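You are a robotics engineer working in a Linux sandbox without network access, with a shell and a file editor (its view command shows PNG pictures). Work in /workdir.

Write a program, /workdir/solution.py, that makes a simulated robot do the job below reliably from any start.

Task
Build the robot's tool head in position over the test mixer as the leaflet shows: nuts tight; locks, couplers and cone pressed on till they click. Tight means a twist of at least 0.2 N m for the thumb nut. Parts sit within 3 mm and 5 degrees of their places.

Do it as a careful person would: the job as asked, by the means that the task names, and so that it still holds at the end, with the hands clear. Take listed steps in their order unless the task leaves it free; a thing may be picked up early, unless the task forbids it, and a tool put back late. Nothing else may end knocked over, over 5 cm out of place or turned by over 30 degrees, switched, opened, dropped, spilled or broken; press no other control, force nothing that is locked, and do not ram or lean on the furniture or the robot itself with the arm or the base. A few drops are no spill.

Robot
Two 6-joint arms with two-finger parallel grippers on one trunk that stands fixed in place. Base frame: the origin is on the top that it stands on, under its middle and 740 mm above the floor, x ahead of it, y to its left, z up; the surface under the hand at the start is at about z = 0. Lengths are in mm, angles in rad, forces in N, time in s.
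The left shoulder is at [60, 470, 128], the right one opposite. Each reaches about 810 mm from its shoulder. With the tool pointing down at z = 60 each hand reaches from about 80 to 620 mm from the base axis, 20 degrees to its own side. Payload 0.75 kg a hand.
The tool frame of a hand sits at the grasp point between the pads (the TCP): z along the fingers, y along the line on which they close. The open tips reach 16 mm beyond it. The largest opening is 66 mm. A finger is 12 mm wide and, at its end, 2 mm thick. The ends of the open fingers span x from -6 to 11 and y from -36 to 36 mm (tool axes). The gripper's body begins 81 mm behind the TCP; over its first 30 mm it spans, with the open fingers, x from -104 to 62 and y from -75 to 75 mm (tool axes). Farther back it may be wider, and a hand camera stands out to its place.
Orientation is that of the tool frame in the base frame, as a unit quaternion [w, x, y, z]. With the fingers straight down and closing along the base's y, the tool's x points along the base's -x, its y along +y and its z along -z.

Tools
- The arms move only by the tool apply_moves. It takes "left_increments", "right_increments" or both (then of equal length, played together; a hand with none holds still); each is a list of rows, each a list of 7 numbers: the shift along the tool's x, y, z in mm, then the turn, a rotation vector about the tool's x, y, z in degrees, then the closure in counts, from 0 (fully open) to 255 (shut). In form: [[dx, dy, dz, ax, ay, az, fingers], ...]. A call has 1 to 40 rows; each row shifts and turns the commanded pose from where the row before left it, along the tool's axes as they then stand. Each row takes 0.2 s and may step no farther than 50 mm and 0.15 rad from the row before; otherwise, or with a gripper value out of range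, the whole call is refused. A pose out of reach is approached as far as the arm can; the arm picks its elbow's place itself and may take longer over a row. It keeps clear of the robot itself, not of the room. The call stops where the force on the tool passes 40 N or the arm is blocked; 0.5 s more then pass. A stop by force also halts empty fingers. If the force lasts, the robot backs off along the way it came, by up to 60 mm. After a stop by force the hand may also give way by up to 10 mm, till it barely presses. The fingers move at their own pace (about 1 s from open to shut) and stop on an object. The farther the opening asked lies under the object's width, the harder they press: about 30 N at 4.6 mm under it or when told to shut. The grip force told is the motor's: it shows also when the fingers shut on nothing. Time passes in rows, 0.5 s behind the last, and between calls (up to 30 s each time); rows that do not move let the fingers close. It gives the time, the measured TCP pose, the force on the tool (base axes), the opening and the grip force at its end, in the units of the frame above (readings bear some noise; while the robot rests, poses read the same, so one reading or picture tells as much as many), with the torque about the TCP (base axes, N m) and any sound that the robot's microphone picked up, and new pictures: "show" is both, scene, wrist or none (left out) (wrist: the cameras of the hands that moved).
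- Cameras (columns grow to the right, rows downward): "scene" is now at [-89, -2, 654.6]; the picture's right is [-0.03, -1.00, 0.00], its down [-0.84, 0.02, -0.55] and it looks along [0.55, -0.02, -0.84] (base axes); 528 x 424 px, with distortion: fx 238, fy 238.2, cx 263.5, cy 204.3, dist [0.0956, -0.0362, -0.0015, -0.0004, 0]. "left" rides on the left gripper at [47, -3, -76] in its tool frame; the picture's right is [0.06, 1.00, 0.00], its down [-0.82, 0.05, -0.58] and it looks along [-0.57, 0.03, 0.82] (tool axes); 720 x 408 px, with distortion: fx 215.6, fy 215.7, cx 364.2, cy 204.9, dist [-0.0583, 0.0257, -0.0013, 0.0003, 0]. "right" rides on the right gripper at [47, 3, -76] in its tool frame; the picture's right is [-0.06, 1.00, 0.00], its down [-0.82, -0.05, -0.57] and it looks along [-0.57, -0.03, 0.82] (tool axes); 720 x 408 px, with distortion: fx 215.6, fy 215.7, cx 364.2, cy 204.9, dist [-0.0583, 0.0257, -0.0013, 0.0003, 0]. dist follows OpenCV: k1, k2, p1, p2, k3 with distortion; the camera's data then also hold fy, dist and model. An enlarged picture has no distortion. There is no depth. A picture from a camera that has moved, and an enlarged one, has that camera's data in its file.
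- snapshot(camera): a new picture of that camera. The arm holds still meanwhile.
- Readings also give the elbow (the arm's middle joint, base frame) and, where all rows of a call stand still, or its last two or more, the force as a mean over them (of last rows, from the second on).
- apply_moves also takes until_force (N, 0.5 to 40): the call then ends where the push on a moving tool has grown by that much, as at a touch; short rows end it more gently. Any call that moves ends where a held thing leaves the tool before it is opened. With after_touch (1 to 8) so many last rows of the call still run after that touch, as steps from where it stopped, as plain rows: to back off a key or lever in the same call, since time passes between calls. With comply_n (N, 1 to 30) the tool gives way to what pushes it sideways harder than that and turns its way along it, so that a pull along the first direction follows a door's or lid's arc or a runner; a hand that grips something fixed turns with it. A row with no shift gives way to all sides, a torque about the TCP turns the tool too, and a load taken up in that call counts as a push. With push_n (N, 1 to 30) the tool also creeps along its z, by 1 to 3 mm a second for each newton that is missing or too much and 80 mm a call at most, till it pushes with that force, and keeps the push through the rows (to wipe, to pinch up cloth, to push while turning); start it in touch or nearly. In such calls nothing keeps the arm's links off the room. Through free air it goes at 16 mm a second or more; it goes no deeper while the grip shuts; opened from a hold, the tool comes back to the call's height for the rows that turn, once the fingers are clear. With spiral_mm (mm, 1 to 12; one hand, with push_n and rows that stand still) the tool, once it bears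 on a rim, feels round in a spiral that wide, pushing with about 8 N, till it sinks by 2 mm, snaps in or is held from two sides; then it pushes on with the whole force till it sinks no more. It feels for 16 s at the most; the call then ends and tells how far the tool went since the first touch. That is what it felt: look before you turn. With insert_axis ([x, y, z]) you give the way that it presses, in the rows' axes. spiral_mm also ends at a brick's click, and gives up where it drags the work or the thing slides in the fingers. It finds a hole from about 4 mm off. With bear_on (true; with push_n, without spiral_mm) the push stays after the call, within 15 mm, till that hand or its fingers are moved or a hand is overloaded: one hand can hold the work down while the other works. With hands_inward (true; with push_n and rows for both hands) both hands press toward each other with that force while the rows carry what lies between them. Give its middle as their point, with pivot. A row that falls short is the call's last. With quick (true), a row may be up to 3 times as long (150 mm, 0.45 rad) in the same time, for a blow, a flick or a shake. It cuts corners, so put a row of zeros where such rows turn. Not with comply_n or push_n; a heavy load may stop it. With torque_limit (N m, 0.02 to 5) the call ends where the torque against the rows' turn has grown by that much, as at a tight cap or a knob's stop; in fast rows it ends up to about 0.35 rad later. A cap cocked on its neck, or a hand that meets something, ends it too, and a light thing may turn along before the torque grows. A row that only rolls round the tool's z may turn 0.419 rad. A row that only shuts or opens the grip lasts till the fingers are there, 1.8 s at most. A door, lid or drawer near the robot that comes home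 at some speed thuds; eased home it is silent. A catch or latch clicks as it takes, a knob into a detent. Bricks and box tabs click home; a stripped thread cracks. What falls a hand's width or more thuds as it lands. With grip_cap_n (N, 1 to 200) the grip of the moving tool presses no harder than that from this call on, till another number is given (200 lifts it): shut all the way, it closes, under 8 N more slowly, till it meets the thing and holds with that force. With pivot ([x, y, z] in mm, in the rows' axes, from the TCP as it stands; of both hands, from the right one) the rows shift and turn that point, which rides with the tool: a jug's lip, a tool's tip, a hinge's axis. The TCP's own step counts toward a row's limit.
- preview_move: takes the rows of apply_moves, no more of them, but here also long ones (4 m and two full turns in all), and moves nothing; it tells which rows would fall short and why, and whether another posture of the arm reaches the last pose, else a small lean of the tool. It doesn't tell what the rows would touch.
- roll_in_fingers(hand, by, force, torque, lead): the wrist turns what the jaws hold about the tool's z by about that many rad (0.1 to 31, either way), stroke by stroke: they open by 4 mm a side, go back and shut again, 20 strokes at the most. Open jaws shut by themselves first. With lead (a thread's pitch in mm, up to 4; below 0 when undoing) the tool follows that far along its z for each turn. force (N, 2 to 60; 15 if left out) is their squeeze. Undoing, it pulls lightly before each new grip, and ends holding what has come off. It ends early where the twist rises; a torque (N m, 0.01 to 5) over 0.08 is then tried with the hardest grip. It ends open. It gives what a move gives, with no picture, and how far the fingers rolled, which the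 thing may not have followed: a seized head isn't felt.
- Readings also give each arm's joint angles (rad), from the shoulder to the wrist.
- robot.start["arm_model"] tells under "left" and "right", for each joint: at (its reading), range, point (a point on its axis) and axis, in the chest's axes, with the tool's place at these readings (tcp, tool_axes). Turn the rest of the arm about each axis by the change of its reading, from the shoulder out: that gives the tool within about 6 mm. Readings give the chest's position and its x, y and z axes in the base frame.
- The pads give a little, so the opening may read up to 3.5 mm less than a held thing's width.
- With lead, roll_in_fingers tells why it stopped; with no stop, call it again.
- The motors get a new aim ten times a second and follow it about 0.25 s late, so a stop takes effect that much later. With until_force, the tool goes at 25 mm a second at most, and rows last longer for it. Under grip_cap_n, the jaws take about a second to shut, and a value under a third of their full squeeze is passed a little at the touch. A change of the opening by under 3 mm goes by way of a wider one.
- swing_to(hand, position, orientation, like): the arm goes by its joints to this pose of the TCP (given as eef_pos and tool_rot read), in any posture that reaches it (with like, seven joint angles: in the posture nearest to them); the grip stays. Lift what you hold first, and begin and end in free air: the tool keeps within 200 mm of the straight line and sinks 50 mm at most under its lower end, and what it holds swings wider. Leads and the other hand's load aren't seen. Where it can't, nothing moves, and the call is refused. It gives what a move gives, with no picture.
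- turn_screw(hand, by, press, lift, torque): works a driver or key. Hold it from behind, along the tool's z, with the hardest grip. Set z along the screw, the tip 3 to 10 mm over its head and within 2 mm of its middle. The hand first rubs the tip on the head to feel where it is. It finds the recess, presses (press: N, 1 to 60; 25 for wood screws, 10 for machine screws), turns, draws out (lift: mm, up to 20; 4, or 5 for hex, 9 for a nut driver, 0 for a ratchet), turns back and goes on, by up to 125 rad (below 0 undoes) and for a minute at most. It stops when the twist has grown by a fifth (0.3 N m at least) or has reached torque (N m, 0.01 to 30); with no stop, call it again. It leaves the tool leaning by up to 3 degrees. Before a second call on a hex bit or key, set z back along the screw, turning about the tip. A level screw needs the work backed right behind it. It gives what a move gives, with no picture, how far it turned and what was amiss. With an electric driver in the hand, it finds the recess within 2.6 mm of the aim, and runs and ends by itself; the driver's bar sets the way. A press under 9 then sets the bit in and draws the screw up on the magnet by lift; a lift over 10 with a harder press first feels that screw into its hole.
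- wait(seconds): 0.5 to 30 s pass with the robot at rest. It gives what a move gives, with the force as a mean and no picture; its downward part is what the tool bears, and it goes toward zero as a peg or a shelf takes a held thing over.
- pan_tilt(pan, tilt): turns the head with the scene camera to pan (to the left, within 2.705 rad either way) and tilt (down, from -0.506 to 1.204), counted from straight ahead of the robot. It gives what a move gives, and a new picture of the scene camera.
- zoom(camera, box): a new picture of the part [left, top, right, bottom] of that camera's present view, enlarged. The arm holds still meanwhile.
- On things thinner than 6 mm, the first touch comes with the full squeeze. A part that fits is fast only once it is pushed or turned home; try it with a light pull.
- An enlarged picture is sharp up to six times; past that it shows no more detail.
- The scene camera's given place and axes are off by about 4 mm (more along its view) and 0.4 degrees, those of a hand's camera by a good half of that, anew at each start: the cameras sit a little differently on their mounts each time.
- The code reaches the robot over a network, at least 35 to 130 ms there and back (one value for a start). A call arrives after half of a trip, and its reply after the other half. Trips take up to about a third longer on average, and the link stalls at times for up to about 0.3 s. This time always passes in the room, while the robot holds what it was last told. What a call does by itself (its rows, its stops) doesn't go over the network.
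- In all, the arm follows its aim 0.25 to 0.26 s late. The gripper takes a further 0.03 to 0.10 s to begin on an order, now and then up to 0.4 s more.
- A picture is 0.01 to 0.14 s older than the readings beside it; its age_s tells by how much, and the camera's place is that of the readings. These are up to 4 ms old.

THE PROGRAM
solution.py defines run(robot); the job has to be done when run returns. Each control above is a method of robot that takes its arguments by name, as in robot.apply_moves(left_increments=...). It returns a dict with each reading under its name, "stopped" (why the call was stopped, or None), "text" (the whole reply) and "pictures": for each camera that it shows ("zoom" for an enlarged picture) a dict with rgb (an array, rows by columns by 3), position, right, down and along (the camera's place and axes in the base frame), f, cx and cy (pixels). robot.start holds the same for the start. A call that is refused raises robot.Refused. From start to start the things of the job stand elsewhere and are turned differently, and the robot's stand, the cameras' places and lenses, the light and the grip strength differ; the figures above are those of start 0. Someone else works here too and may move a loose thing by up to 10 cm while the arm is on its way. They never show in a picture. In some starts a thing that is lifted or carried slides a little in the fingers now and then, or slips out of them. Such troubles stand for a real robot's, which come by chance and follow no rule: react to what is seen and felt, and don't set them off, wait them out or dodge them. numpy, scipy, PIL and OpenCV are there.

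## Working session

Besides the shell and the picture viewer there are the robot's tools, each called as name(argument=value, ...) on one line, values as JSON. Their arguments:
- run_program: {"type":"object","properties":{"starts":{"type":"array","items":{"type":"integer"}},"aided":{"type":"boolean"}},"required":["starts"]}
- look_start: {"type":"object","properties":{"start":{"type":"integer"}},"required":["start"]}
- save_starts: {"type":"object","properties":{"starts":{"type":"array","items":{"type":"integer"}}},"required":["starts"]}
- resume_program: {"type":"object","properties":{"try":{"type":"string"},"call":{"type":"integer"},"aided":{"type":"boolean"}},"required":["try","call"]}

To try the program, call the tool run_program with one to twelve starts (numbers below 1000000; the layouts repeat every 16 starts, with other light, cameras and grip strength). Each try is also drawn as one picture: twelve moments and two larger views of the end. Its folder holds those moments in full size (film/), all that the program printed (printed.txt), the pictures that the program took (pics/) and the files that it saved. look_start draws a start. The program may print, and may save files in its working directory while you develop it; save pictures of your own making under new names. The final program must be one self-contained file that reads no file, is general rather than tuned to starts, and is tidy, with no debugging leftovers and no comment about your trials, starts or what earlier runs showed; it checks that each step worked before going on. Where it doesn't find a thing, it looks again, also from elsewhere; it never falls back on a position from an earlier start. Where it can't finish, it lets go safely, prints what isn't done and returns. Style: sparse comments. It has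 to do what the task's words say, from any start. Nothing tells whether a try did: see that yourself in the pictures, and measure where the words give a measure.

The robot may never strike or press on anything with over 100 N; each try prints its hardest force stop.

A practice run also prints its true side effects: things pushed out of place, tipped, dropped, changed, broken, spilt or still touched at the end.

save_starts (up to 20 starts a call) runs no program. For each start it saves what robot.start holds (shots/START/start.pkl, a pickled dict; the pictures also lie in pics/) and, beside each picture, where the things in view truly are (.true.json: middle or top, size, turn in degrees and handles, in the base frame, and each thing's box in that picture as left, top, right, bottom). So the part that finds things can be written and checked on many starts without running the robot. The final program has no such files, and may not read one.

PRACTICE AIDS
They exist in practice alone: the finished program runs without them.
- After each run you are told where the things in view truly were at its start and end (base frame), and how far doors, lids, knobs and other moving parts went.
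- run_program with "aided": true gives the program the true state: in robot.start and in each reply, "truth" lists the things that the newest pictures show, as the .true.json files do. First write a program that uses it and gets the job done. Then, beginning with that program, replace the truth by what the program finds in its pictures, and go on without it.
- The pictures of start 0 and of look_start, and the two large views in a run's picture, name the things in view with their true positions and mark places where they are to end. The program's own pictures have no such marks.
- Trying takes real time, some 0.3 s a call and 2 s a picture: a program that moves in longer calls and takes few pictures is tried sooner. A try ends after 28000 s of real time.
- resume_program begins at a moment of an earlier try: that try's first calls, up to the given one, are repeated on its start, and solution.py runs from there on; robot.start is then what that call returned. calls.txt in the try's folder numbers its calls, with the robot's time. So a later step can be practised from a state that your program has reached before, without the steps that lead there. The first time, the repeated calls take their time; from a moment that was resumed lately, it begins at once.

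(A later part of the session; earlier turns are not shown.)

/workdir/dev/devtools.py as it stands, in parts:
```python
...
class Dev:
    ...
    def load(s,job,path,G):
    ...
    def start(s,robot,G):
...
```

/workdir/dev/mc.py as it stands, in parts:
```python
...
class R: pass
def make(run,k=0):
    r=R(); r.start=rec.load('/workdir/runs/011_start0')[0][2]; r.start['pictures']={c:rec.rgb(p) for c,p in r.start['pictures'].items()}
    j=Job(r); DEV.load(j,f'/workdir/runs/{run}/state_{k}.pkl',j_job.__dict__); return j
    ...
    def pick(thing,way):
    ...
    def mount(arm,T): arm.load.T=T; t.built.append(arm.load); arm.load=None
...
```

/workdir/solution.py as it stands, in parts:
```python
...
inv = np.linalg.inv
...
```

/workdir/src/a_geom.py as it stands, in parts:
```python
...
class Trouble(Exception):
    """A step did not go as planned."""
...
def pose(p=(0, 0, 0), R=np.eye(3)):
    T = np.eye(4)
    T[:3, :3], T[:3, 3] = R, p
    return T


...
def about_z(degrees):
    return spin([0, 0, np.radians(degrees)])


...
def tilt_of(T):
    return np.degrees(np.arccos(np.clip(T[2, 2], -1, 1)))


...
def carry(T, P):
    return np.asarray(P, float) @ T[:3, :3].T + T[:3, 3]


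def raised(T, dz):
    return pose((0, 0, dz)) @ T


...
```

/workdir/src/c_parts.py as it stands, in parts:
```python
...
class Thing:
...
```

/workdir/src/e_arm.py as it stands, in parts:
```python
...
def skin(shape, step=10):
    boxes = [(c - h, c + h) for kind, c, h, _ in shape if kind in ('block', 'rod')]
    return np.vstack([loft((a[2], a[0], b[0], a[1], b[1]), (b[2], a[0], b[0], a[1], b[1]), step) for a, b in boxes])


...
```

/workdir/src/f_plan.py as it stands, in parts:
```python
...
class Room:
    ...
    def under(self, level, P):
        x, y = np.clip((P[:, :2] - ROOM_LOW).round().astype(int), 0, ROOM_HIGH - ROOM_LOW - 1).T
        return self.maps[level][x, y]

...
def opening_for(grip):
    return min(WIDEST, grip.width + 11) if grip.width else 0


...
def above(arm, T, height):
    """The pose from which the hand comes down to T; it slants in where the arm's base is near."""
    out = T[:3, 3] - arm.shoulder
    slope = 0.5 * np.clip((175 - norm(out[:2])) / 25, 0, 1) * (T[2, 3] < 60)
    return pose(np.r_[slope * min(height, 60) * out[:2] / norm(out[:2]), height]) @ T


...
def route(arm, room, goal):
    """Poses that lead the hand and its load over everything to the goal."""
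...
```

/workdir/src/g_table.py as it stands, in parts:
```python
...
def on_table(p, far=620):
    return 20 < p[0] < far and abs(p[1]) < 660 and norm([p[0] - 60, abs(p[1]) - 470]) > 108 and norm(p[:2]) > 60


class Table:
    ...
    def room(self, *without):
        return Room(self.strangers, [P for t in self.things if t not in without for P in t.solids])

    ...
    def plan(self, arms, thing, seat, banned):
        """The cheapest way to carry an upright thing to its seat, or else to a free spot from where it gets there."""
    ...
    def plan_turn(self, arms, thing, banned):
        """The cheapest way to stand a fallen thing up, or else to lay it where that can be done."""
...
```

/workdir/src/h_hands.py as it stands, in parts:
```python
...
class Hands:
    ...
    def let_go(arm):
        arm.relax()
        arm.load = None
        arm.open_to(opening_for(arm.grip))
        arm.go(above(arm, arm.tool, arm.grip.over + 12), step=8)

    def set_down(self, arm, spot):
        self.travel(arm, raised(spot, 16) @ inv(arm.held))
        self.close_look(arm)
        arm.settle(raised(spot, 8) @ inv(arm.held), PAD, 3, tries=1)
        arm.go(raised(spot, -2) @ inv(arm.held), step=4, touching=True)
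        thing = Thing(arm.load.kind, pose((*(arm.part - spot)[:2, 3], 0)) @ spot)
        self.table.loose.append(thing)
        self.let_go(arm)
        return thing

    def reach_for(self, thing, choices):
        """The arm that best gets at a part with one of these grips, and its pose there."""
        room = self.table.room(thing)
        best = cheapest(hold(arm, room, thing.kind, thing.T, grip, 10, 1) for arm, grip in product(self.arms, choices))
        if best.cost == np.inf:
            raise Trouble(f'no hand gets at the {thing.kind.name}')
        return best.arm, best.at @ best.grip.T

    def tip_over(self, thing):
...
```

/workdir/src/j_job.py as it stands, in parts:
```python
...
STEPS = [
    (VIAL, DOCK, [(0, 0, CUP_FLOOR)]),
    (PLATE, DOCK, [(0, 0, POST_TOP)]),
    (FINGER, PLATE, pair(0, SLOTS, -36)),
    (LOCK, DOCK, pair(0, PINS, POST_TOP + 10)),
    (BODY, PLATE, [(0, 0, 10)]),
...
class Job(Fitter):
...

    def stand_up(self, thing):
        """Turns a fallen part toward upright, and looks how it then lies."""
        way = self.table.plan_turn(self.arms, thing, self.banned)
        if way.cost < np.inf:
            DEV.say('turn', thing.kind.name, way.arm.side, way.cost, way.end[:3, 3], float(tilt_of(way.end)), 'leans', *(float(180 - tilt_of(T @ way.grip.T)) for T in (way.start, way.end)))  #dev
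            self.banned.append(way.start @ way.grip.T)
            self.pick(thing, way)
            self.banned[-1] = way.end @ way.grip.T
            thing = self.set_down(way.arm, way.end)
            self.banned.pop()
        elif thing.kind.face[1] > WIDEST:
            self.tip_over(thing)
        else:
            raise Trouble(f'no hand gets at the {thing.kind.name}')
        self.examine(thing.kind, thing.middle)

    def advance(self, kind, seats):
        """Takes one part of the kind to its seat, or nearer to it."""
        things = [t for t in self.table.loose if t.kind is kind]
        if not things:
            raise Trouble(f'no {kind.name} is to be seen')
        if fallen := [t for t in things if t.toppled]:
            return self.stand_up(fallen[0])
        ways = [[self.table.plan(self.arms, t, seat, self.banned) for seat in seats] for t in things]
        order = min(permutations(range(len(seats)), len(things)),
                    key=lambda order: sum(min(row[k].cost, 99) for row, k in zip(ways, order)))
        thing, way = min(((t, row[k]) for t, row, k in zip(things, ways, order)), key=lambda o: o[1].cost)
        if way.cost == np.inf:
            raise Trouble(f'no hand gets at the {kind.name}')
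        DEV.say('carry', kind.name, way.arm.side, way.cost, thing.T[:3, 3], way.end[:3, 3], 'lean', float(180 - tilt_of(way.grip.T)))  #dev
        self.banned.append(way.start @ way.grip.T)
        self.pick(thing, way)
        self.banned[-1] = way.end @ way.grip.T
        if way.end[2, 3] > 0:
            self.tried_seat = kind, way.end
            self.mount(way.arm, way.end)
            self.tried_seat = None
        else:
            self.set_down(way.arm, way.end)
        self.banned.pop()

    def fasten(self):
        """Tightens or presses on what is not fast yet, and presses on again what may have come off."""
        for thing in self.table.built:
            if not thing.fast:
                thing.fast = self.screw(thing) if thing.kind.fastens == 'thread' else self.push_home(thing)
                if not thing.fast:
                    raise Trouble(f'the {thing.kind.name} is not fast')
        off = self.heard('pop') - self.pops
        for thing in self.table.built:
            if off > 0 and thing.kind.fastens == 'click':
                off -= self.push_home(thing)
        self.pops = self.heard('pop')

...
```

```bash
cd /workdir; grep -H "is not where it was" runs/02[2-9]*/dev.txt runs/03*/dev.txt | cut -c6-100; cd dev; python3 why.py 031_start9 0 bar | cut -c1-250 | head -8; python3 why.py 031_start9 0 plate 419 188 -8 | cut -c1-250 | head -12
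```

```text
022_start6/dev.txt:[247] ## TROUBLE the gripper body is not where it was
028_start4/dev.txt:[419] ## TROUBLE the spacer sleeve is not where it was
028_start5/dev.txt:[496] ## TROUBLE the flange bar is not where it was
028_start7/dev.txt:[368] ## TROUBLE the spacer sleeve is not where it was
031_start10/dev.txt:[657] ## TROUBLE the thumb nut is not where it was
031_start14/dev.txt:[158] ## TROUBLE the dock lock is not where it was
031_start17/dev.txt:[462] ## TROUBLE the flange bar is not where it was
031_start9/dev.txt:[48] ## TROUBLE the setting vial is not where it was
032_start0/dev.txt:[246] ## TROUBLE the spacer sleeve is not where it was
[486. 224.  -0.] -17.14722057136575
l 0 [0. 3.] [yaw 0 slack 0.39 roomy 0 hit at [503. 221.   1.] h 14 base 99 lift 132 low 0 high 0 topslack 0.51 = inf] [yaw 180 slack 0.38 roomy 0 hit at [503. 221.   1.] h 14 base 99 lift 132 low 0 high 0 topslack 0.50 = inf]
l 10 [0. 1.] [yaw 0 slack 0.36 roomy 0 hit at [504. 221.   3.] h 13 base 99 lift 59 low 0 high 0 topslack 0.43 = inf] [yaw 180 slack 0.40 roomy 0 hit at [504. 224.   1.] h 14 base 99 lift 137 low 0 high 0 topslack 0.53 = inf]
l 20 [-0. -1.] [yaw 0 slack 0.31 roomy 0 hit at [503. 221.   4.] h 14 base 99 lift 59 low 0 high 0 topslack 0.38 = inf] [yaw 180 slack 0.40 roomy 0 hit at [504. 223.   1.] h 13 base 99 lift 145 low 0 high 0 topslack 0.55 = inf]
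l 30 [-0. -3.] [yaw 0 slack 0.24 roomy 0 hit at [503. 221.   5.] h 14 base 99 lift 59 low 0 high 0 topslack 0.31 = inf] [yaw 180 slack 0.39 roomy 0 hit at [581. 279.  88.] h 214 base 99 lift 156 low 0 high 0 topslack 0.55 = inf]
l 40 [-0. -5.] [yaw 0 slack 0.16 roomy 0 hit at [503. 221.   5.] h 14 base 99 lift 59 low 0 high 0 topslack 0.24 = inf] [yaw 180 slack 0.35 roomy 0 hit at [582. 281.  61.] h 214 base 99 lift 169 low 0 high 0 topslack 0.55 = inf]
l 15 [0. 6.] [yaw 0 slack 0.41 roomy 0 hit at [503. 221.   1.] h 14 base 99 lift 144 low 0 high 0 topslack 0.55 = inf] [yaw 180 slack 0.32 roomy 0 hit at [503. 221.   3.] h 14 base 99 lift 59 low 0 high 0 topslack 0.40 = inf]
l 30 [0. 9.] [yaw 0 slack 0.38 roomy 0 hit at [580. 274.  89.] h 214 base 99 lift 185 low 0 high 0 topslack 0.56 = inf] [yaw 180 slack 0.23 roomy 0 hit at [503. 221.   4.] h 14 base 99 lift 59 low 0 high 0 topslack 0.30 = inf]
[419. 188.   0.] -8.0
l 0 [0. 3.] [yaw 0 slack 0.50 roomy 0 hit at [456. 174.  13.] h 42 base 99 lift 57 low 0 high 0 topslack 0.58 = inf] [yaw 180 slack 0.49 roomy 0 hit at [456. 175.  13.] h 41 base 99 lift 57 low 0 high 0 topslack 0.57 = inf]
```

```bash
cd /workdir; python3 - <<'E'
def sub(f,a,b,n=1):
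    s=open(f).read(); assert s.count(a)>=1,(f,a); open(f,'w').write(s.replace(a,b) if n==0 else s.replace(a,b,n))
f='src/j_job.py'
sub(f,"    def stand_up(self",'''    def make_room(self, thing):
        """Takes the nearest loose part away from a thing that no hand gets at."""
        table, own = self.table, cKDTree(carry(thing.T, skin(thing.kind.shape))[:, :2])
        gaps = {t: own.query(carry(t.T, skin(t.kind.shape))[:, :2])[0].min()
                for t in table.loose if t is not thing and not t.kind.sunk and not t.toppled}
        for other in sorted((t for t in gaps if gaps[t] < 60), key=gaps.get):
            spots = table.spots(table.room(), other.kind, self.arms)
            for spot in [T for T in spots if own.query(T[:2, 3])[0] > 90 + other.kind.radius][:1]:
                way = table.plan(self.arms, other, spot, self.banned)
                if way.cost < np.inf:
                    DEV.say('make room', other.kind.name, way.end[:3, 3])  #dev
                    return self.shift(other, way)
        raise Trouble(f'no hand gets at the {thing.kind.name}')

    def shift(self, thing, way):
        """Carries a thing to its seat or to a spot; a way that fails is avoided from then on."""
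        self.banned.append(way.start @ way.grip.T)
        self.pick(thing, way)
        self.banned[-1] = way.end @ way.grip.T
        if way.end[2, 3] > 0 and tilt_of(way.end) < 40:
            self.tried_seat = thing.kind, way.end
            self.mount(way.arm, way.end)
            self.tried_seat = None
        else:
            self.set_down(way.arm, way.end)
        self.banned.pop()

    def stand_up(self''')
s=open(f).read()
a=s.index("            self.banned.append(way.start @ way.grip.T)\n            self.pick"); b=s.index("        elif thing.kind.face[1]")
s=s[:a]+"            self.shift(thing, way)\n            thing = self.table.loose[-1]\n"+s[b:]
s=s.replace('''        else:
            raise Trouble(f'no hand gets at the {thing.kind.name}')
        self.examine''','''        else:
            return self.make_room(thing)
        self.examine''')
s=s.replace('''            raise Trouble(f'no hand gets at the {kind.name}')
''','''            return self.make_room(thing)
''')
a=s.index("        self.banned.append(way.start @ way.grip.T)",s.index("def advance")); b=s.index("    def fasten")
s=s[:a]+"        self.shift(thing, way)\n\n"+s[b:]
open(f,'w').write(s)
sub('src/h_hands.py','''        thing = Thing(arm.load.kind, pose((*(arm.part - spot)[:2, 3], 0)) @ spot)
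        self.table.loose.append(thing)
        self.let_go(arm)
        return thing
''','''        self.table.loose.append(Thing(arm.load.kind, pose((*(arm.part - spot)[:2, 3], 0)) @ spot))
        self.let_go(arm)
''')
E
cat > dev/mc_turn.py <<'E'
from mc import *
from collections import Counter
STEP={k.name:i for i,(k,_,_) in enumerate(STEPS)}
def main(N,run,names):
    rng=np.random.default_rng(1)
    for kind,_,_ in STEPS:
        if names and kind.name.split()[-1] not in names: continue
        j=make(run,STEP[kind.name]); t=j.table; thing=next(x for x in t.loose if x.kind is kind); res=[]; t0=time.time(); n=0
        while n<N:
            rest=kind.rests[rng.integers(1,len(kind.rests))]
            thing.T=pose((rng.uniform(120,560),rng.uniform(-450,350),0),about_z(rng.uniform(0,360)))@rest
            if t.room(thing).under(0,carry(thing.T,skin(kind.shape))).any() or not on_table(thing.T[:2,3]): continue
            n+=1; s=f'{tilt_of(thing.T):.0f}@{thing.T[0,3]:.0f},{thing.T[1,3]:.0f}'
            for _ in range(4):
                if not thing.toppled: break
                way=t.plan_turn(j.arms,thing,[])
                if way.cost==np.inf: s+=' NONE'; break
                arm=way.arm; arm.tool=arm.rest; arm.opening=opening_for(way.grip)
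                try:
                    route(arm,t.room(),above(arm,way.start@way.grip.T,60))
                    arm.load=thing; arm.held=inv(way.grip.T); arm.tool=above(arm,way.start@way.grip.T,50)
                    route(arm,t.room(thing),raised(way.end,16)@way.grip.T)
                except Trouble: s+=' NOROUTE'
                arm.load=None
                s+=f' >{tilt_of(way.end):.0f}({arm.side[0]}{way.cost:.0f})'; thing.T=way.end
            res.append(s)
        print(kind.name,round((time.time()-t0)/N),'s:',' | '.join(res),flush=True)
main(int(sys.argv[1]),sys.argv[2],sys.argv[3:])
E
export MALLOC_TRIM_THRESHOLD_=1000000000 MALLOC_MMAP_THRESHOLD_=1000000000; cd dev; timeout 550 python3 mc_turn.py 8 031_start12 vial finger lock body > /tmp/a.txt 2>&1 & cd /workdir/dev; timeout 550 python3 mc_turn.py 8 031_start12 sensor coupler sleeve nut cone > /tmp/b.txt 2>&1; wait; cat /tmp/a.txt /tmp/b.txt | cut -c1-700
```

```text
setting vial 4 s: 87@209,-209 NONE | 87@303,342 >0(l2) | 87@444,-48 >0(l2) | 180@547,-37 >87(r10) >0(r2) | 180@137,-27 >87(l8) >0(r2) | 180@147,63 >87(l8) >0(l1) | 180@421,180 >87(l6) >0(l1) | 87@529,246 >87(l6) >0(l1)
gripper finger 2 s: 86@460,-218 NONE | 180@401,194 >86(l8) >0(l1) | 180@332,266 >86(l8) >0(l2) | 82@499,282 >0(l1) | 82@491,82 >82(l6) >0(l1) | 82@202,-257 NONE | 180@468,157 >82(l8) >0(l1) | 180@524,102 >82(l7) >0(l1)
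dock lock 2 s: 90@345,170 >0(l4) | 90@229,217 NONE | 180@395,105 >90(l8) >0(l2) | 180@555,157 >90(l7) >0(l2) | 90@409,-151 >90(r6) >0(r2) | 180@127,-55 NONE | 180@455,-429 NONE | 90@365,-131 NONE
gripper body 2 s: 90@509,122 >0(l4) | 90@264,176 >0(l1) | 90@560,-15 >0(r2) | 180@417,6 NONE | 90@448,-240 >0(r5) | 90@134,-326 NONE | 90@314,300 >0(l2) | 180@161,30 NONE
finger sensor 3 s: 90@209,-224 >90(r6) >0(r2) | 90@318,338 >0(l2) | 90@442,-33 >0(l3) | 180@547,-37 >90(r12) >0(r2) | 90@407,182 >0(l2) | 180@137,-27 NONE | 180@147,63 >90(l7) >0(l2) | 90@251,223 >0(l2)
air coupler 4 s: 180@345,152 >90(l8) >0(l3) | 180@421,180 >90(l8) >0(l3) | 90@512,249 >90(l6) >0(l2) | 90@485,-238 NOROUTE >90(r11) NOROUTE >0(r2) | 180@401,194 >90(l8) >0(l3) | 180@332,266 >90(l8) >0(l3) | 90@491,270 >0(l1) | 180@228,165 >90(l8) >0(l3)
spacer sleeve 1 s: 90@196,-159 >0(r2) | 90@432,-313 NONE | 90@131,-245 >0(r2) | 90@174,50 >0(l3) | 90@498,65 >90(l8) >0(l2) | 90@151,-234 >90(r5) >0(r2) | 90@434,-354 NONE | 90@315,79 >0(l2)
thumb nut 3 s: 90@494,126 >90(l7) >0(l2) | 90@373,334 >0(l2) | 90@448,31 >90(l8) >0(l2) | 180@423,-50 >90(r7) >0(r2) | 90@220,-344 >90(r6) >0(r2) | 90@465,-207 >90(r8) >0(r2) | 180@186,322 >90(l9) >0(l3) | 180@250,228 >90(l8) >0(l3)
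changer cone 3 s: 129@201,-148 NONE | 129@478,-136 >90(r7) >0(r2) | 90@431,-48 >0(l3) | 129@290,291 >90(l5) >0(l2) | 90@464,-150 >90(r8) >0(r2) | 90@341,312 >0(l2) | 90@445,-111 >90(r7) >0(r2) | 90@111,-207 >90(r6) >0(r2)
```

```bash
cd /workdir; ls; wc -l src/*; ls dev; ls runs | tail -20
```

```text
dev
m.png
pics
runs
shots
solution.py
src
src_031
start0
  183 src/a_geom.py
  214 src/b_vision.py
  117 src/c_parts.py
  148 src/d_survey.py
  363 src/e_arm.py
  222 src/f_plan.py
  172 src/g_table.py
  197 src/h_hands.py
  206 src/i_mount.py
  188 src/j_job.py
 2010 total
__pycache__
arm0.py
ba.py
blot2.py
blot_test.py
build.py
cal.py
cams.pkl
crop.py
devtools.py
dims2.py
dims3.py
draw.py
drops.py
exp_drop.py
fitlib.py
geo0.py
geo1.py
j1.py
j2.py
kin.py
lie_test.py
lie_up.py
m.png
m2.png
m3.png
mc.py
mc_turn.py
mock.py
mont.py
o1.txt
o2.txt
rec.py
show.sh
span.sh
t1.py
t10.py
t2.py
t3.py
t4.py
t5.py
t6.py
t7.py
t8.py
t9.py
truth.py
u1.py
u2.py
views9.pkl
vis.py
why.py
028_start0
028_start1
028_start3
028_start4
028_start5
028_start7
029_start0
030_start0
031_start10
031_start11
031_start12
031_start14
031_start15
031_start17
031_start22
031_start29
031_start8
031_start9
032_start0
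032_start3
```

```bash
cd /workdir; cat dev/build.py; cat src/j_job.py
```

```text
"""python3 dev/build.py [final]: joins src/*.py into solution.py"""
import glob,sys,re
final='final' in sys.argv
out=[]
for f in sorted(glob.glob('/workdir/src/[a-z]_*.py')):
    for l in open(f).read().rstrip('\n').split('\n'):
        if re.match(r'from [a-z]_\w+ import \*',l): continue
        if l.endswith('#dev') and final: continue
        if l.startswith('from devtools'): out.append("import sys; sys.path.insert(0,'/workdir/dev')")
        out.append(l)
s=re.sub(r'\n{4,}','\n\n\n','\n'.join(out))+'\n'
for a in sys.argv[1:]:
    if '=' in a: s+=a+'\n'
    elif a.endswith('.py'): s+='\n'+open(a).read()
open('/workdir/solution.py','w').write(s); compile(s,'solution.py','exec'); print(len(s.split('\n')),'lines')
from i_mount import *  #dev


# ---------------------------------------------------------------- the job

# The leaflet's steps: the part, what it goes on, and its seats on that.
STEPS = [
    (VIAL, DOCK, [(0, 0, CUP_FLOOR)]),
    (PLATE, DOCK, [(0, 0, POST_TOP)]),
    (FINGER, PLATE, pair(0, SLOTS, -36)),
    (LOCK, DOCK, pair(0, PINS, POST_TOP + 10)),
    (BODY, PLATE, [(0, 0, 10)]),
    (SENSOR, BODY, pair(*SENSOR_PORTS, 20.4)),
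    (COUPLER, BODY, pair(*AIR_PORTS, 26.5)),
    (SLEEVE, PLATE, pair(0, STUDS, 44)),
    (BAR, PLATE, [(0, 0, 64)]),
    (NUT, PLATE, pair(0, STUDS, 72)),
    (CONE, BAR, [(0, 0, 8)]),
]
ATTEMPTS = 7


class Job(Fitter):
    def __init__(self, robot):
        super().__init__(robot)
        self.banned, self.pops, self.tried_seat = [], 0, None

    def prepare(self):
        if not self.table.surveyed:
            for arm in self.arms:
                arm.swing(arm.rest)
            self.table.survey()
        for arm in self.arms:
            if not arm.calibrated:
                self.calibrate(arm)
        self.search()

    def seats(self, parent, places):
        """The seats of a step that are still empty."""
        base = next(t for t in self.table.assembly if t.kind is parent)
        seats = [pose(carry(base.T, p), self.table.dock.T[:3, :3]) for p in places]
        return [T for T in seats if all(norm(t.T[:3, 3] - T[:3, 3]) > 4 for t in self.table.built)]

    def make_room(self, thing):
        """Takes the nearest loose part away from a thing that no hand gets at."""
        table, own = self.table, cKDTree(carry(thing.T, skin(thing.kind.shape))[:, :2])
        gaps = {t: own.query(carry(t.T, skin(t.kind.shape))[:, :2])[0].min()
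                for t in table.loose if t is not thing and not t.kind.sunk and not t.toppled}
        for other in sorted((t for t in gaps if gaps[t] < 60), key=gaps.get):
            spots = table.spots(table.room(), other.kind, self.arms)
            for spot in [T for T in spots if own.query(T[:2, 3])[0] > 90 + other.kind.radius][:1]:
                way = table.plan(self.arms, other, spot, self.banned)
                if way.cost < np.inf:
                    DEV.say('make room', other.kind.name, way.end[:3, 3])  #dev
                    return self.shift(other, way)
        raise Trouble(f'no hand gets at the {thing.kind.name}')

    def shift(self, thing, way):
        """Carries a thing to its seat or to a spot; a way that fails is avoided from then on."""
        self.banned.append(way.start @ way.grip.T)
        self.pick(thing, way)
        self.banned[-1] = way.end @ way.grip.T
        if way.end[2, 3] > 0 and tilt_of(way.end) < 40:
            self.tried_seat = thing.kind, way.end
            self.mount(way.arm, way.end)
            self.tried_seat = None
        else:
            self.set_down(way.arm, way.end)
        self.banned.pop()

    def stand_up(self, thing):
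        """Turns a fallen part toward upright, and looks how it then lies."""
        way = self.table.plan_turn(self.arms, thing, self.banned)
        if way.cost < np.inf:
            DEV.say('turn', thing.kind.name, way.arm.side, way.cost, way.end[:3, 3], float(tilt_of(way.end)), 'leans', *(float(180 - tilt_of(T @ way.grip.T)) for T in (way.start, way.end)))  #dev
            self.shift(thing, way)
            thing = self.table.loose[-1]
        elif thing.kind.face[1] > WIDEST:
            self.tip_over(thing)
        else:
            return self.make_room(thing)
        self.examine(thing.kind, thing.middle)

    def advance(self, kind, seats):
        """Takes one part of the kind to its seat, or nearer to it."""
        things = [t for t in self.table.loose if t.kind is kind]
        if not things:
            raise Trouble(f'no {kind.name} is to be seen')
        if fallen := [t for t in things if t.toppled]:
            return self.stand_up(fallen[0])
        ways = [[self.table.plan(self.arms, t, seat, self.banned) for seat in seats] for t in things]
        order = min(permutations(range(len(seats)), len(things)),
                    key=lambda order: sum(min(row[k].cost, 99) for row, k in zip(ways, order)))
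        thing, way = min(((t, row[k]) for t, row, k in zip(things, ways, order)), key=lambda o: o[1].cost)
        if way.cost == np.inf:
            return self.make_room(thing)
        DEV.say('carry', kind.name, way.arm.side, way.cost, thing.T[:3, 3], way.end[:3, 3], 'lean', float(180 - tilt_of(way.grip.T)))  #dev
        self.shift(thing, way)

    def fasten(self):
        """Tightens or presses on what is not fast yet, and presses on again what may have come off."""
        for thing in self.table.built:
            if not thing.fast:
                thing.fast = self.screw(thing) if thing.kind.fastens == 'thread' else self.push_home(thing)
                if not thing.fast:
                    raise Trouble(f'the {thing.kind.name} is not fast')
        off = self.heard('pop') - self.pops
        for thing in self.table.built:
            if off > 0 and thing.kind.fastens == 'click':
                off -= self.push_home(thing)
        self.pops = self.heard('pop')

    def clear_hand(self, arm):
        """Puts down what the hand holds, and takes it to its resting place."""
        if arm.load:
            kind = arm.load.kind
            if self.tried_seat and norm(arm.part[:2, 3] - self.tried_seat[1][:2, 3]) < 12:
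                self.withdraw(arm, self.tried_seat[1])
            self.set_down(arm, self.table.spot_for(arm))
        if norm(arm.tool[:3, 3] - arm.rest[:3, 3]) > 40:
            arm.go(above(arm, arm.tool, np.clip(130 - arm.tool[2, 3], 20, 80)), step=10)
            self.park(arm)

    def recover(self):
        if not self.table.surveyed:
            return
        for arm in self.arms:
            self.clear_hand(arm)
            self.table.fallen.add(arm.lost)
        self.table.survey()
        if self.tried_seat and self.tried_seat[0] in self.table.missing():
            kind, seat = self.tried_seat
            if arm := self.overlook(carry(seat, (0, 0, kind.height))):
                self.inspect(arm, kind, seat)
        self.tried_seat = None
        if all(arm.calibrated for arm in self.arms):
            self.search()

    def do_step(self, kind, parent, places):
        self.fasten()
        for _ in range(10):
            if not (seats := self.seats(parent, places)):
                return
            self.advance(kind, seats)
            self.fasten()
        raise Trouble(f'the {kind.name} does not get to its seat')

    def persist(self, action, *args):
        """Tries an action again and again, each time with empty hands and after a new look."""
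        for attempt in range(ATTEMPTS):
            try:
                if attempt:
                    self.recover()
                return action(*args)
            except (Trouble, self.robot.Refused) as trouble:
                DEV.say('TROUBLE', trouble)  #dev
                if attempt == ATTEMPTS - 1:
                    raise

    def build(self):
        first = DEV.load(self, DEV.resume, globals()) if DEV.resume else None  #dev
        if first is not None: self.prepare = lambda: None  #dev
        self.persist(self.prepare)
        for step in STEPS:
            if STEPS.index(step) < (first or 0): continue  #dev
            DEV.save(self, STEPS.index(step))  #dev
            if STEPS.index(step) >= DEV.stop: break  #dev
            self.persist(self.do_step, *step)

    def leave(self):
        for arm in self.arms * 2:
            with suppress(Trouble, self.robot.Refused):
                self.clear_hand(arm)

    def undone(self):
        done = [t.kind for t in self.table.built if t.fast]
        return [f'{len(places) - done.count(kind)} {kind.name}' for kind, _, places in STEPS
                if done.count(kind) < len(places)]


def run(robot):
    robot = DEV.start(robot, globals())  #dev
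    job = Job(robot)
    try:
        job.build()
    except (Trouble, robot.Refused) as trouble:
        print(f'Stopped because {trouble}. Not mounted or not fast:', ', '.join(job.undone()) or 'nothing')
    job.leave()
```

```bash
cd /workdir; cat src/a_geom.py src/b_vision.py
```

```text
"""Builds the tool head over the test mixer, step by step as the leaflet shows.

Lengths are in mm. Every part has an edge model; the cameras lay these models on their pictures to tell
where the parts are, and the same fits keep a model of each arm's true pose up to date.
"""
from devtools import DEV  #dev
import re
from collections import namedtuple
from contextlib import suppress
from itertools import cycle, permutations, product

import cv2
import numpy as np
from scipy.spatial import cKDTree
from scipy.spatial.transform import Rotation

inv = np.linalg.inv
norm = np.linalg.norm
SIDES = (-1, 1)


class Trouble(Exception):
    """A step did not go as planned."""


# ---------------------------------------------------------------- poses

def pose(p=(0, 0, 0), R=np.eye(3)):
    T = np.eye(4)
    T[:3, :3], T[:3, 3] = R, p
    return T


def spin(v):
    return cv2.Rodrigues(np.array(v, float))[0]


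def turn_of(R):
    return Rotation.from_matrix(R[:3, :3]).as_rotvec()


def about_y(degrees):
    return spin([0, np.radians(degrees), 0])


def about_z(degrees):
    return spin([0, 0, np.radians(degrees)])


def yaw_of(T):
    return np.degrees(np.arctan2(T[1, 0] - T[0, 1], T[0, 0] + T[1, 1]))


def tilt_of(T):
    return np.degrees(np.arccos(np.clip(T[2, 2], -1, 1)))


def twist(v):
    return pose(v[:3], spin(v[3:]))


def twist_of(T):
    return np.r_[T[:3, 3], turn_of(T)]


def carry(T, P):
    return np.asarray(P, float) @ T[:3, :3].T + T[:3, 3]


def raised(T, dz):
    return pose((0, 0, dz)) @ T


def between(A, B, share):
    return pose(A[:3, 3] + share * (B[:3, 3] - A[:3, 3]), A[:3, :3] @ spin(share * turn_of(inv(A) @ B)))


def cube(p, half):
    return p + half * np.array([(i, j, k) for i in SIDES for j in SIDES for k in SIDES])


def spread(mm, degrees):
    """The covariance of a pose that may be off by so much along and about its axes."""
    return np.diag(np.r_[np.broadcast_to(mm, 3), np.radians(np.broadcast_to(degrees, 3))] ** 2 + 1e-10)


# ---------------------------------------------------------------- shapes

def block(x, y, sx, sy, z0, z1, soft=0.0):
    return 'block', np.array([x, y, (z0 + z1) / 2]), np.array([sx, sy, z1 - z0]) / 2, soft


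def rod(x, y, d, z0, z1, top=None, soft=0.0):
    return 'rod', np.array([x, y, (z0 + z1) / 2]), np.array([d, top or d, z1 - z0]) / 2, soft


def ring(x, y, d, z):
    return 'ring', np.array([x, y, z], float), np.array([d, d, 0]) / 2, 0.0


def patch(x, y, z, sx, sy, sz=0):
    return 'patch', np.array([x, y, z], float), np.array([sx, sy, sz]) / 2, 0.0


def wire(a, b):
    return 'wire', (np.array(a) + b) / 2, (np.array(b) - a) / 2, 0.0


def hulls(shape):
    """The corner points of each solid of a shape."""
    a = np.linspace(0, 2 * np.pi, 16, endpoint=False)
    for kind, c, h, _ in shape:
        if kind == 'block':
            yield cube(c, h)
        elif kind == 'rod':
            yield c + np.vstack([np.c_[r * np.cos(a), r * np.sin(a), 0 * a + z] for r, z in ((h[0], -h[2]), (h[1], h[2]))])


def outline(shape, eye, step):
    """Points on the edges of a shape that face the eye, and the edges' directions."""
    P, D = [], []

    def line(a, b):
        n = max(2, int(norm(b - a) / step))
        P.append(a + np.outer((np.arange(n) + 0.5) / n, b - a))
        D.append(np.tile((b - a) / norm(b - a), (n, 1)))

    def arc(c, r, mid, half):
        n = max(6, int(2 * half * r / step))
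        a = mid + half * (2 * (np.arange(n) + 0.5) / n - 1)
        P.append(c + r * np.c_[np.cos(a), np.sin(a), 0 * a])
        D.append(np.c_[-np.sin(a), np.cos(a), 0 * a])

    for kind, c, h, soft in shape:
        e = eye - c
        if kind in ('block', 'patch'):
            h = h - 0.3 * soft
            for k, i, j in ((0, 1, 2), (1, 2, 0), (2, 0, 1)):
                for si in (-1, 1)[:2 if h[i] else 1]:
                    for sj in (-1, 1)[:2 if h[j] else 1]:
                        if h[k] and (kind == 'patch' or si * e[i] > h[i] or sj * e[j] > h[j]):
                            a = np.zeros(3)
                            a[i], a[j] = si * h[i], sj * h[j]
                            line(c + a - np.eye(3)[k] * h[k], c + a + np.eye(3)[k] * h[k])
        elif kind == 'wire':
            line(c - h, c + h)
        elif kind == 'ring':
            arc(c, h[0], 0, np.pi)
        else:
            mid = np.arctan2(e[1], e[0])
            reach = (h[0] + h[1]) / 2 + e[2] * (h[1] - h[0]) / (2 * h[2])
            half = np.arccos(np.clip(reach / np.hypot(e[0], e[1]), -1, 1))
            for r, s in ((h[0], -1), (h[1], 1)):
                width = np.pi if s * e[2] > h[2] else half
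                if width > 0.2:
                    arc(c + [0, 0, s * (h[2] - 0.3 * soft)], r - 0.3 * soft, mid, width)
            for a in (mid - half, mid + half) if 0.2 < half < 3 else ():
                out = np.array([np.cos(a), np.sin(a), 0])
                line(c + h[0] * out - [0, 0, h[2] - soft], c + h[1] * out + [0, 0, h[2] - soft])
    return np.vstack(P), np.vstack(D)


def hidden(P, eye, shape, grow=-0.45):
    """Which points the solids of a shape hide from the eye."""
    out = np.zeros(len(P), bool)
    D = eye - P
    D[np.abs(D) < 1e-9] = 1e-9
    for kind, c, h, soft in shape:
        if kind not in ('block', 'rod'):
            continue
        Q = P - c
        h = np.maximum(h + grow - 0.3 * soft, 0.05)
        a, b = (-h - Q) / D, (h - Q) / D
        near, far = np.minimum(a, b), np.maximum(a, b)
        if kind == 'block':
            near, far = near.max(1), far.min(1)
        else:
            dd, qd = (D[:, :2] ** 2).sum(1), (Q[:, :2] * D[:, :2]).sum(1)
            root = np.sqrt(np.maximum(qd ** 2 - dd * ((Q[:, :2] ** 2).sum(1) - h[:2].min() ** 2), 0))
            near = np.maximum(near[:, 2], (-qd - root) / dd)
            far = np.minimum(far[:, 2], (-qd + root) / dd)
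        out |= (np.maximum(near, 0) < np.minimum(far, 1))
    return out
from a_geom import *  #dev


# ---------------------------------------------------------------- pictures

class Picture:
    def __init__(self, data):
        self.rgb = np.ascontiguousarray(data['rgb'])
        self.f, self.c = float(data['f']), np.array([data['cx'], data['cy']], float)
        self.size = np.array(self.rgb.shape[1::-1])
        axes = np.c_[data['right'], data['down'], data['along']]
        self.cam = pose(data['position'], Rotation.from_matrix(axes).as_matrix())
        self.tone = np.log(self.rgb.astype(np.float32) + 25)
        self.mask = np.zeros(self.rgb.shape[:2], bool)
        self.blurred = {}

    def smooth(self, sigma):
        if sigma not in self.blurred:
            self.blurred[sigma] = cv2.GaussianBlur(self.tone, (0, 0), sigma)
        return self.blurred[sigma]

    def project(self, P):
        Q = carry(inv(self.cam), P)
        return self.f * Q[..., :2] / np.maximum(Q[..., 2:], 1) + self.c

    def on_level(self, uv, z):
        d = self.cam[:3, :3] @ np.r_[(np.asarray(uv) - self.c) / self.f, 1]
        return self.cam[:3, 3] + d * (z - self.cam[2, 3]) / d[2]

    def mat(self):
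        """The tone of the blue mat in this picture."""
        tones = self.tone[::4, ::4][~self.mask[::4, ::4]]
        blueness = tones[:, 2] - tones[:, 0]
        return np.median(tones[blueness > np.percentile(blueness, 88) - 0.1], 0)

    def scale(self, p):
        return self.f / norm(p - self.cam[:3, 3])

    def clear(self, uv, margin=3):
        ok = ((uv > margin) & (uv < self.size - 1 - margin)).all(1)
        u, v = uv[ok].round().astype(int).T
        ok[ok] = ~self.mask[v, u]
        return ok

    def covered(self, solids, grow):
        """The pixels that convex solids cover, each given by its corner points."""
        out = np.zeros(self.mask.shape, np.uint8)
        for P in solids:
            hull = cv2.convexHull(np.clip(self.project(P), -9000, 9000).round().astype(np.int32))
            cv2.fillConvexPoly(out, hull, 1)
            if grow:
                cv2.polylines(out, [hull], True, 1, 2 * int(grow))
        return out > 0

    def edges(self, things, others=(), pixels=5):
        """The visible edge points of placed shapes, and their directions."""
        eye = self.cam[:3, 3]
        Ps, Ds = [], []
        for shape, T in things:
            P, D = outline(shape, carry(inv(T), eye), max(0.6, pixels / self.scale(T[:3, 3])))
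            Ps.append(carry(T, P))
            Ds.append(D @ T[:3, :3].T)
        P, D = np.vstack(Ps), np.vstack(Ds)
        keep = (P - eye) @ self.cam[:3, 2] > 20
        keep &= (np.abs(self.project(P) - self.size / 2) < self.size / 2 + 60).all(1)
        P, D = P[keep], D[keep]
        for shape, T in [*things, *others]:
            keep = ~hidden(carry(inv(T), P), carry(inv(T), eye), shape)
            P, D = P[keep], D[keep]
        return P, D

    def normals(self, P, D):
        uv = self.project(P)
        t = self.project(P + 0.1 * D) - uv
        t /= norm(t, axis=1, keepdims=True) + 1e-9
        return uv, np.c_[-t[:, 1], t[:, 0]]

    def nearest_edge(self, uv, n, reach):
        """How far along each normal the likeliest edge lies, and how distinct it is."""
        step = max(0.5, reach / 6)
        s = np.arange(-15, 16) * step
        tone = self.smooth(0.8 if step < 1 else 1.4 if step < 2 else 2.2)
        line = 0
        for side in (-2, 0, 2):
            at = (uv + side * n[:, ::-1] * [1, -1])[:, None] + s[:, None] * n[:, None]
            line = line + cv2.remap(tone, at.astype(np.float32), None, cv2.INTER_LINEAR,
                                    borderMode=cv2.BORDER_REPLICATE) / 3
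        g = norm(line[:, 2:] - line[:, :-2], axis=2) / (2 * min(step, 1.5))
        mid, before, after = g[:, 1:-1], g[:, :-2], g[:, 2:]
        strength = np.where((mid >= before) & (mid > after), mid ** 2 / (mid ** 2 + 0.03 ** 2), 0)
        rank = strength * mid ** 0.25 * np.exp(-0.5 * (s[2:-2] / reach) ** 2)
        i, k = np.arange(len(uv)), rank.argmax(1)
        bend = np.minimum(before[i, k] - 2 * mid[i, k] + after[i, k], -1e-9)
        return s[2:-2][k] + step * np.clip(0.5 * (before[i, k] - after[i, k]) / bend, -1, 1), strength[i, k]


def disc(radius):
    return cv2.getStructuringElement(cv2.MORPH_ELLIPSE, (2 * int(radius) + 1,) * 2)


def shifts(pic, P, D, reach, tolerance, most):
    """The picture shifts, within reach, that lay the most edge points on like edges."""
    cell = max(1.0, tolerance / 1.5)
    r = int(reach / cell) + 1
    uv, n = pic.normals(P, D)
    low = np.clip(uv.min(0) - reach - 10, 0, pic.size - 20).astype(int)
    high = np.clip(uv.max(0) + reach + 10, low + 20, pic.size).astype(int)
    part = np.s_[low[1]:high[1], low[0]:high[0]]
    small = cv2.resize(pic.smooth(0.8)[part], None, fx=1 / cell, fy=1 / cell, interpolation=cv2.INTER_AREA)
    blind = cv2.resize(pic.mask[part].astype(np.float32), small.shape[1::-1]) > 0
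    gx, gy = cv2.Scharr(small, -1, 1, 0) / 32, cv2.Scharr(small, -1, 0, 1) / 32
    total = (gx ** 2 + gy ** 2).sum(2)
    at = np.floor((uv - low + 0.5) / cell).astype(int)
    kind = np.round(np.arctan2(n[:, 1], n[:, 0]) / np.pi * 8).astype(int) % 8
    inside = ((at >= -r) & (at < np.array(small.shape[1::-1]) + r)).all(1)
    score = np.zeros((2 * r + 1, 2 * r + 1), np.float32)
    for k in range(8):
        g = ((gx * np.cos(k * np.pi / 8) + gy * np.sin(k * np.pi / 8)) ** 2).sum(2)
        like = g / (g + 0.05 ** 2) * (g / (total + 1e-9)) ** 3
        like[blind] = 0.15
        like = np.pad(cv2.GaussianBlur(like, (0, 0), 0.8), 2 * r, constant_values=0.15)
        for u, v in at[inside & (kind == k)] + r:
            score += like[v:v + 2 * r + 1, u:u + 2 * r + 1]
    peaks = np.argwhere(score == cv2.dilate(score, np.ones((5, 5))))
    peaks = peaks[np.argsort(-score[tuple(peaks.T)])[:most]]
    return (peaks[:, ::-1] - r) * cell


class Fit:
    """The rigid move that lays the edges of placed shapes on a picture.

    prior is the covariance of that move in the axes of frame; search and reach are in mm.
    """

    def __init__(self, pic, things, others, frame, prior, search=0.0, reach=1.5, guesses=(np.zeros(6),)):
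        self.pic, self.frame, self.stiffness = pic, frame, inv(prior)
        self.x, self.score, self.count, self.cov, self.move = np.zeros(6), 0.0, 0, prior, np.eye(4)
        P, D = pic.edges(things, others)
        if len(P) < 15:
            return
        self.scale = pic.scale(np.median(P, 0))
        starts = list(guesses)
        for x in guesses if search else ():
            M = self.move_of(x)
            A = self.slopes(carry(M, P)).mean(0)
            gain = prior @ A.T @ inv(A @ prior @ A.T + np.eye(2))
            found = shifts(pic, carry(M, P), D @ M[:3, :3].T, search * self.scale, reach * self.scale, 3)
            starts += [x + gain @ shift for shift in found]
        fine = self.fine = max(1.5, 0.3 * self.scale)
        ladder = np.geomspace(max(reach * self.scale, fine), fine, 7)
        thin = slice(None, None, len(P) // 350 + 1)
        tried = [self.refine(x, ladder, P[thin], D[thin]) for x in starts]
        most = max(t[2] for t in tried) or 1
        x = max(tried, key=lambda t: t[1] * (t[2] / most) ** 0.5 * np.exp(-0.01 * t[0] @ self.stiffness @ t[0]))[0]
        M = self.move_of(x)
        P, D = pic.edges([(shape, M @ T) for shape, T in things], others)
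        self.x, self.score, self.count, H = self.refine(x, [1.5 * fine, fine, fine], carry(inv(M), P), D @ M[:3, :3])
        self.cov, self.move = inv(H), self.move_of(self.x)

    def move_of(self, x):
        return self.frame @ twist(x) @ inv(self.frame)

    def slopes(self, P):
        pic = self.pic
        Q = carry(inv(pic.cam), P)
        A = np.zeros((len(P), 2, 3))
        A[:, 0, 0] = A[:, 1, 1] = 1
        A[:, :, 2] = -Q[:, :2] / Q[:, 2:]
        A = (A * (pic.f / Q[:, 2])[:, None, None]) @ (pic.cam[:3, :3].T @ self.frame[:3, :3])
        return np.concatenate([A, np.cross(carry(inv(self.frame), P)[:, None], A)], 2)

    def refine(self, x, reaches, points, directions):
        H, score, count = self.stiffness, 0.0, 0
        for px in reaches:
            M = self.move_of(x)
            P = carry(M, points)
            uv, n = self.pic.normals(P, directions @ M[:3, :3].T)
            ok = self.pic.clear(uv)
            if ok.sum() < 15:
                return x, 0.0, 0, H
            off, strength = self.pic.nearest_edge(uv[ok], n[ok], px)
            J = np.einsum('ni,nij->nj', n[ok], self.slopes(P[ok]))
            noise, dx = max(0.5, 0.2 * self.scale) * px / self.fine * np.sqrt(max(1, ok.sum() / 60)), np.zeros(6)
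            for _ in range(4):
                w = strength / (1 + ((off - J @ dx) / (0.5 * px)) ** 2) ** 2 / noise ** 2
                H = (J.T * w) @ J + self.stiffness
                dx = np.linalg.solve(H, (J.T * w) @ off - self.stiffness @ x)
            x = x + dx
            near = np.exp(-0.5 * ((off - J @ dx) / max(1.2, 0.25 * self.scale)) ** 2)
            score, count = float((strength * near).mean()), int(ok.sum())
        return x, score, count, H


class Camera:
    """Takes undistorted pictures of a part of a camera's view."""

    def __init__(self, robot, name):
        data = robot.start['pictures'][name]
        self.robot, self.name = robot, name
        self.lens = np.array([[data['f'], 0, data['cx']], [0, data['f'], data['cy']], [0, 0, 1]])
        self.dist = np.array(data['dist'] if data.get('dist') is not None else np.zeros(5), float)
        self.size = np.array(np.shape(data['rgb'])[1::-1], float)

    def take(self, points=None, closest=6.0):
        """points are in the camera's axes; the picture is enlarged as far as they stay in it."""
        low, high = np.zeros(2), self.size
        if points is not None:
            rays = np.c_[np.clip(points[:, :2] / np.maximum(points[:, 2:], 1), -1.6, 1.6), np.ones(len(points))]
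            uv = cv2.projectPoints(rays, np.zeros(3), np.zeros(3), self.lens, self.dist)[0][:, 0]
            low, high = np.clip(uv.min(0), 0, self.size), np.clip(uv.max(0), 0, self.size)
        span = self.size * max(((high - low) / self.size).max(), 1 / closest)
        corner = np.clip((low + high - span) / 2, 0, self.size - span)
        box = [int(v) for v in np.r_[corner, corner + span].round()]
        return Picture(self.robot.zoom(camera=self.name, box=box)['pictures']['zoom'])
```

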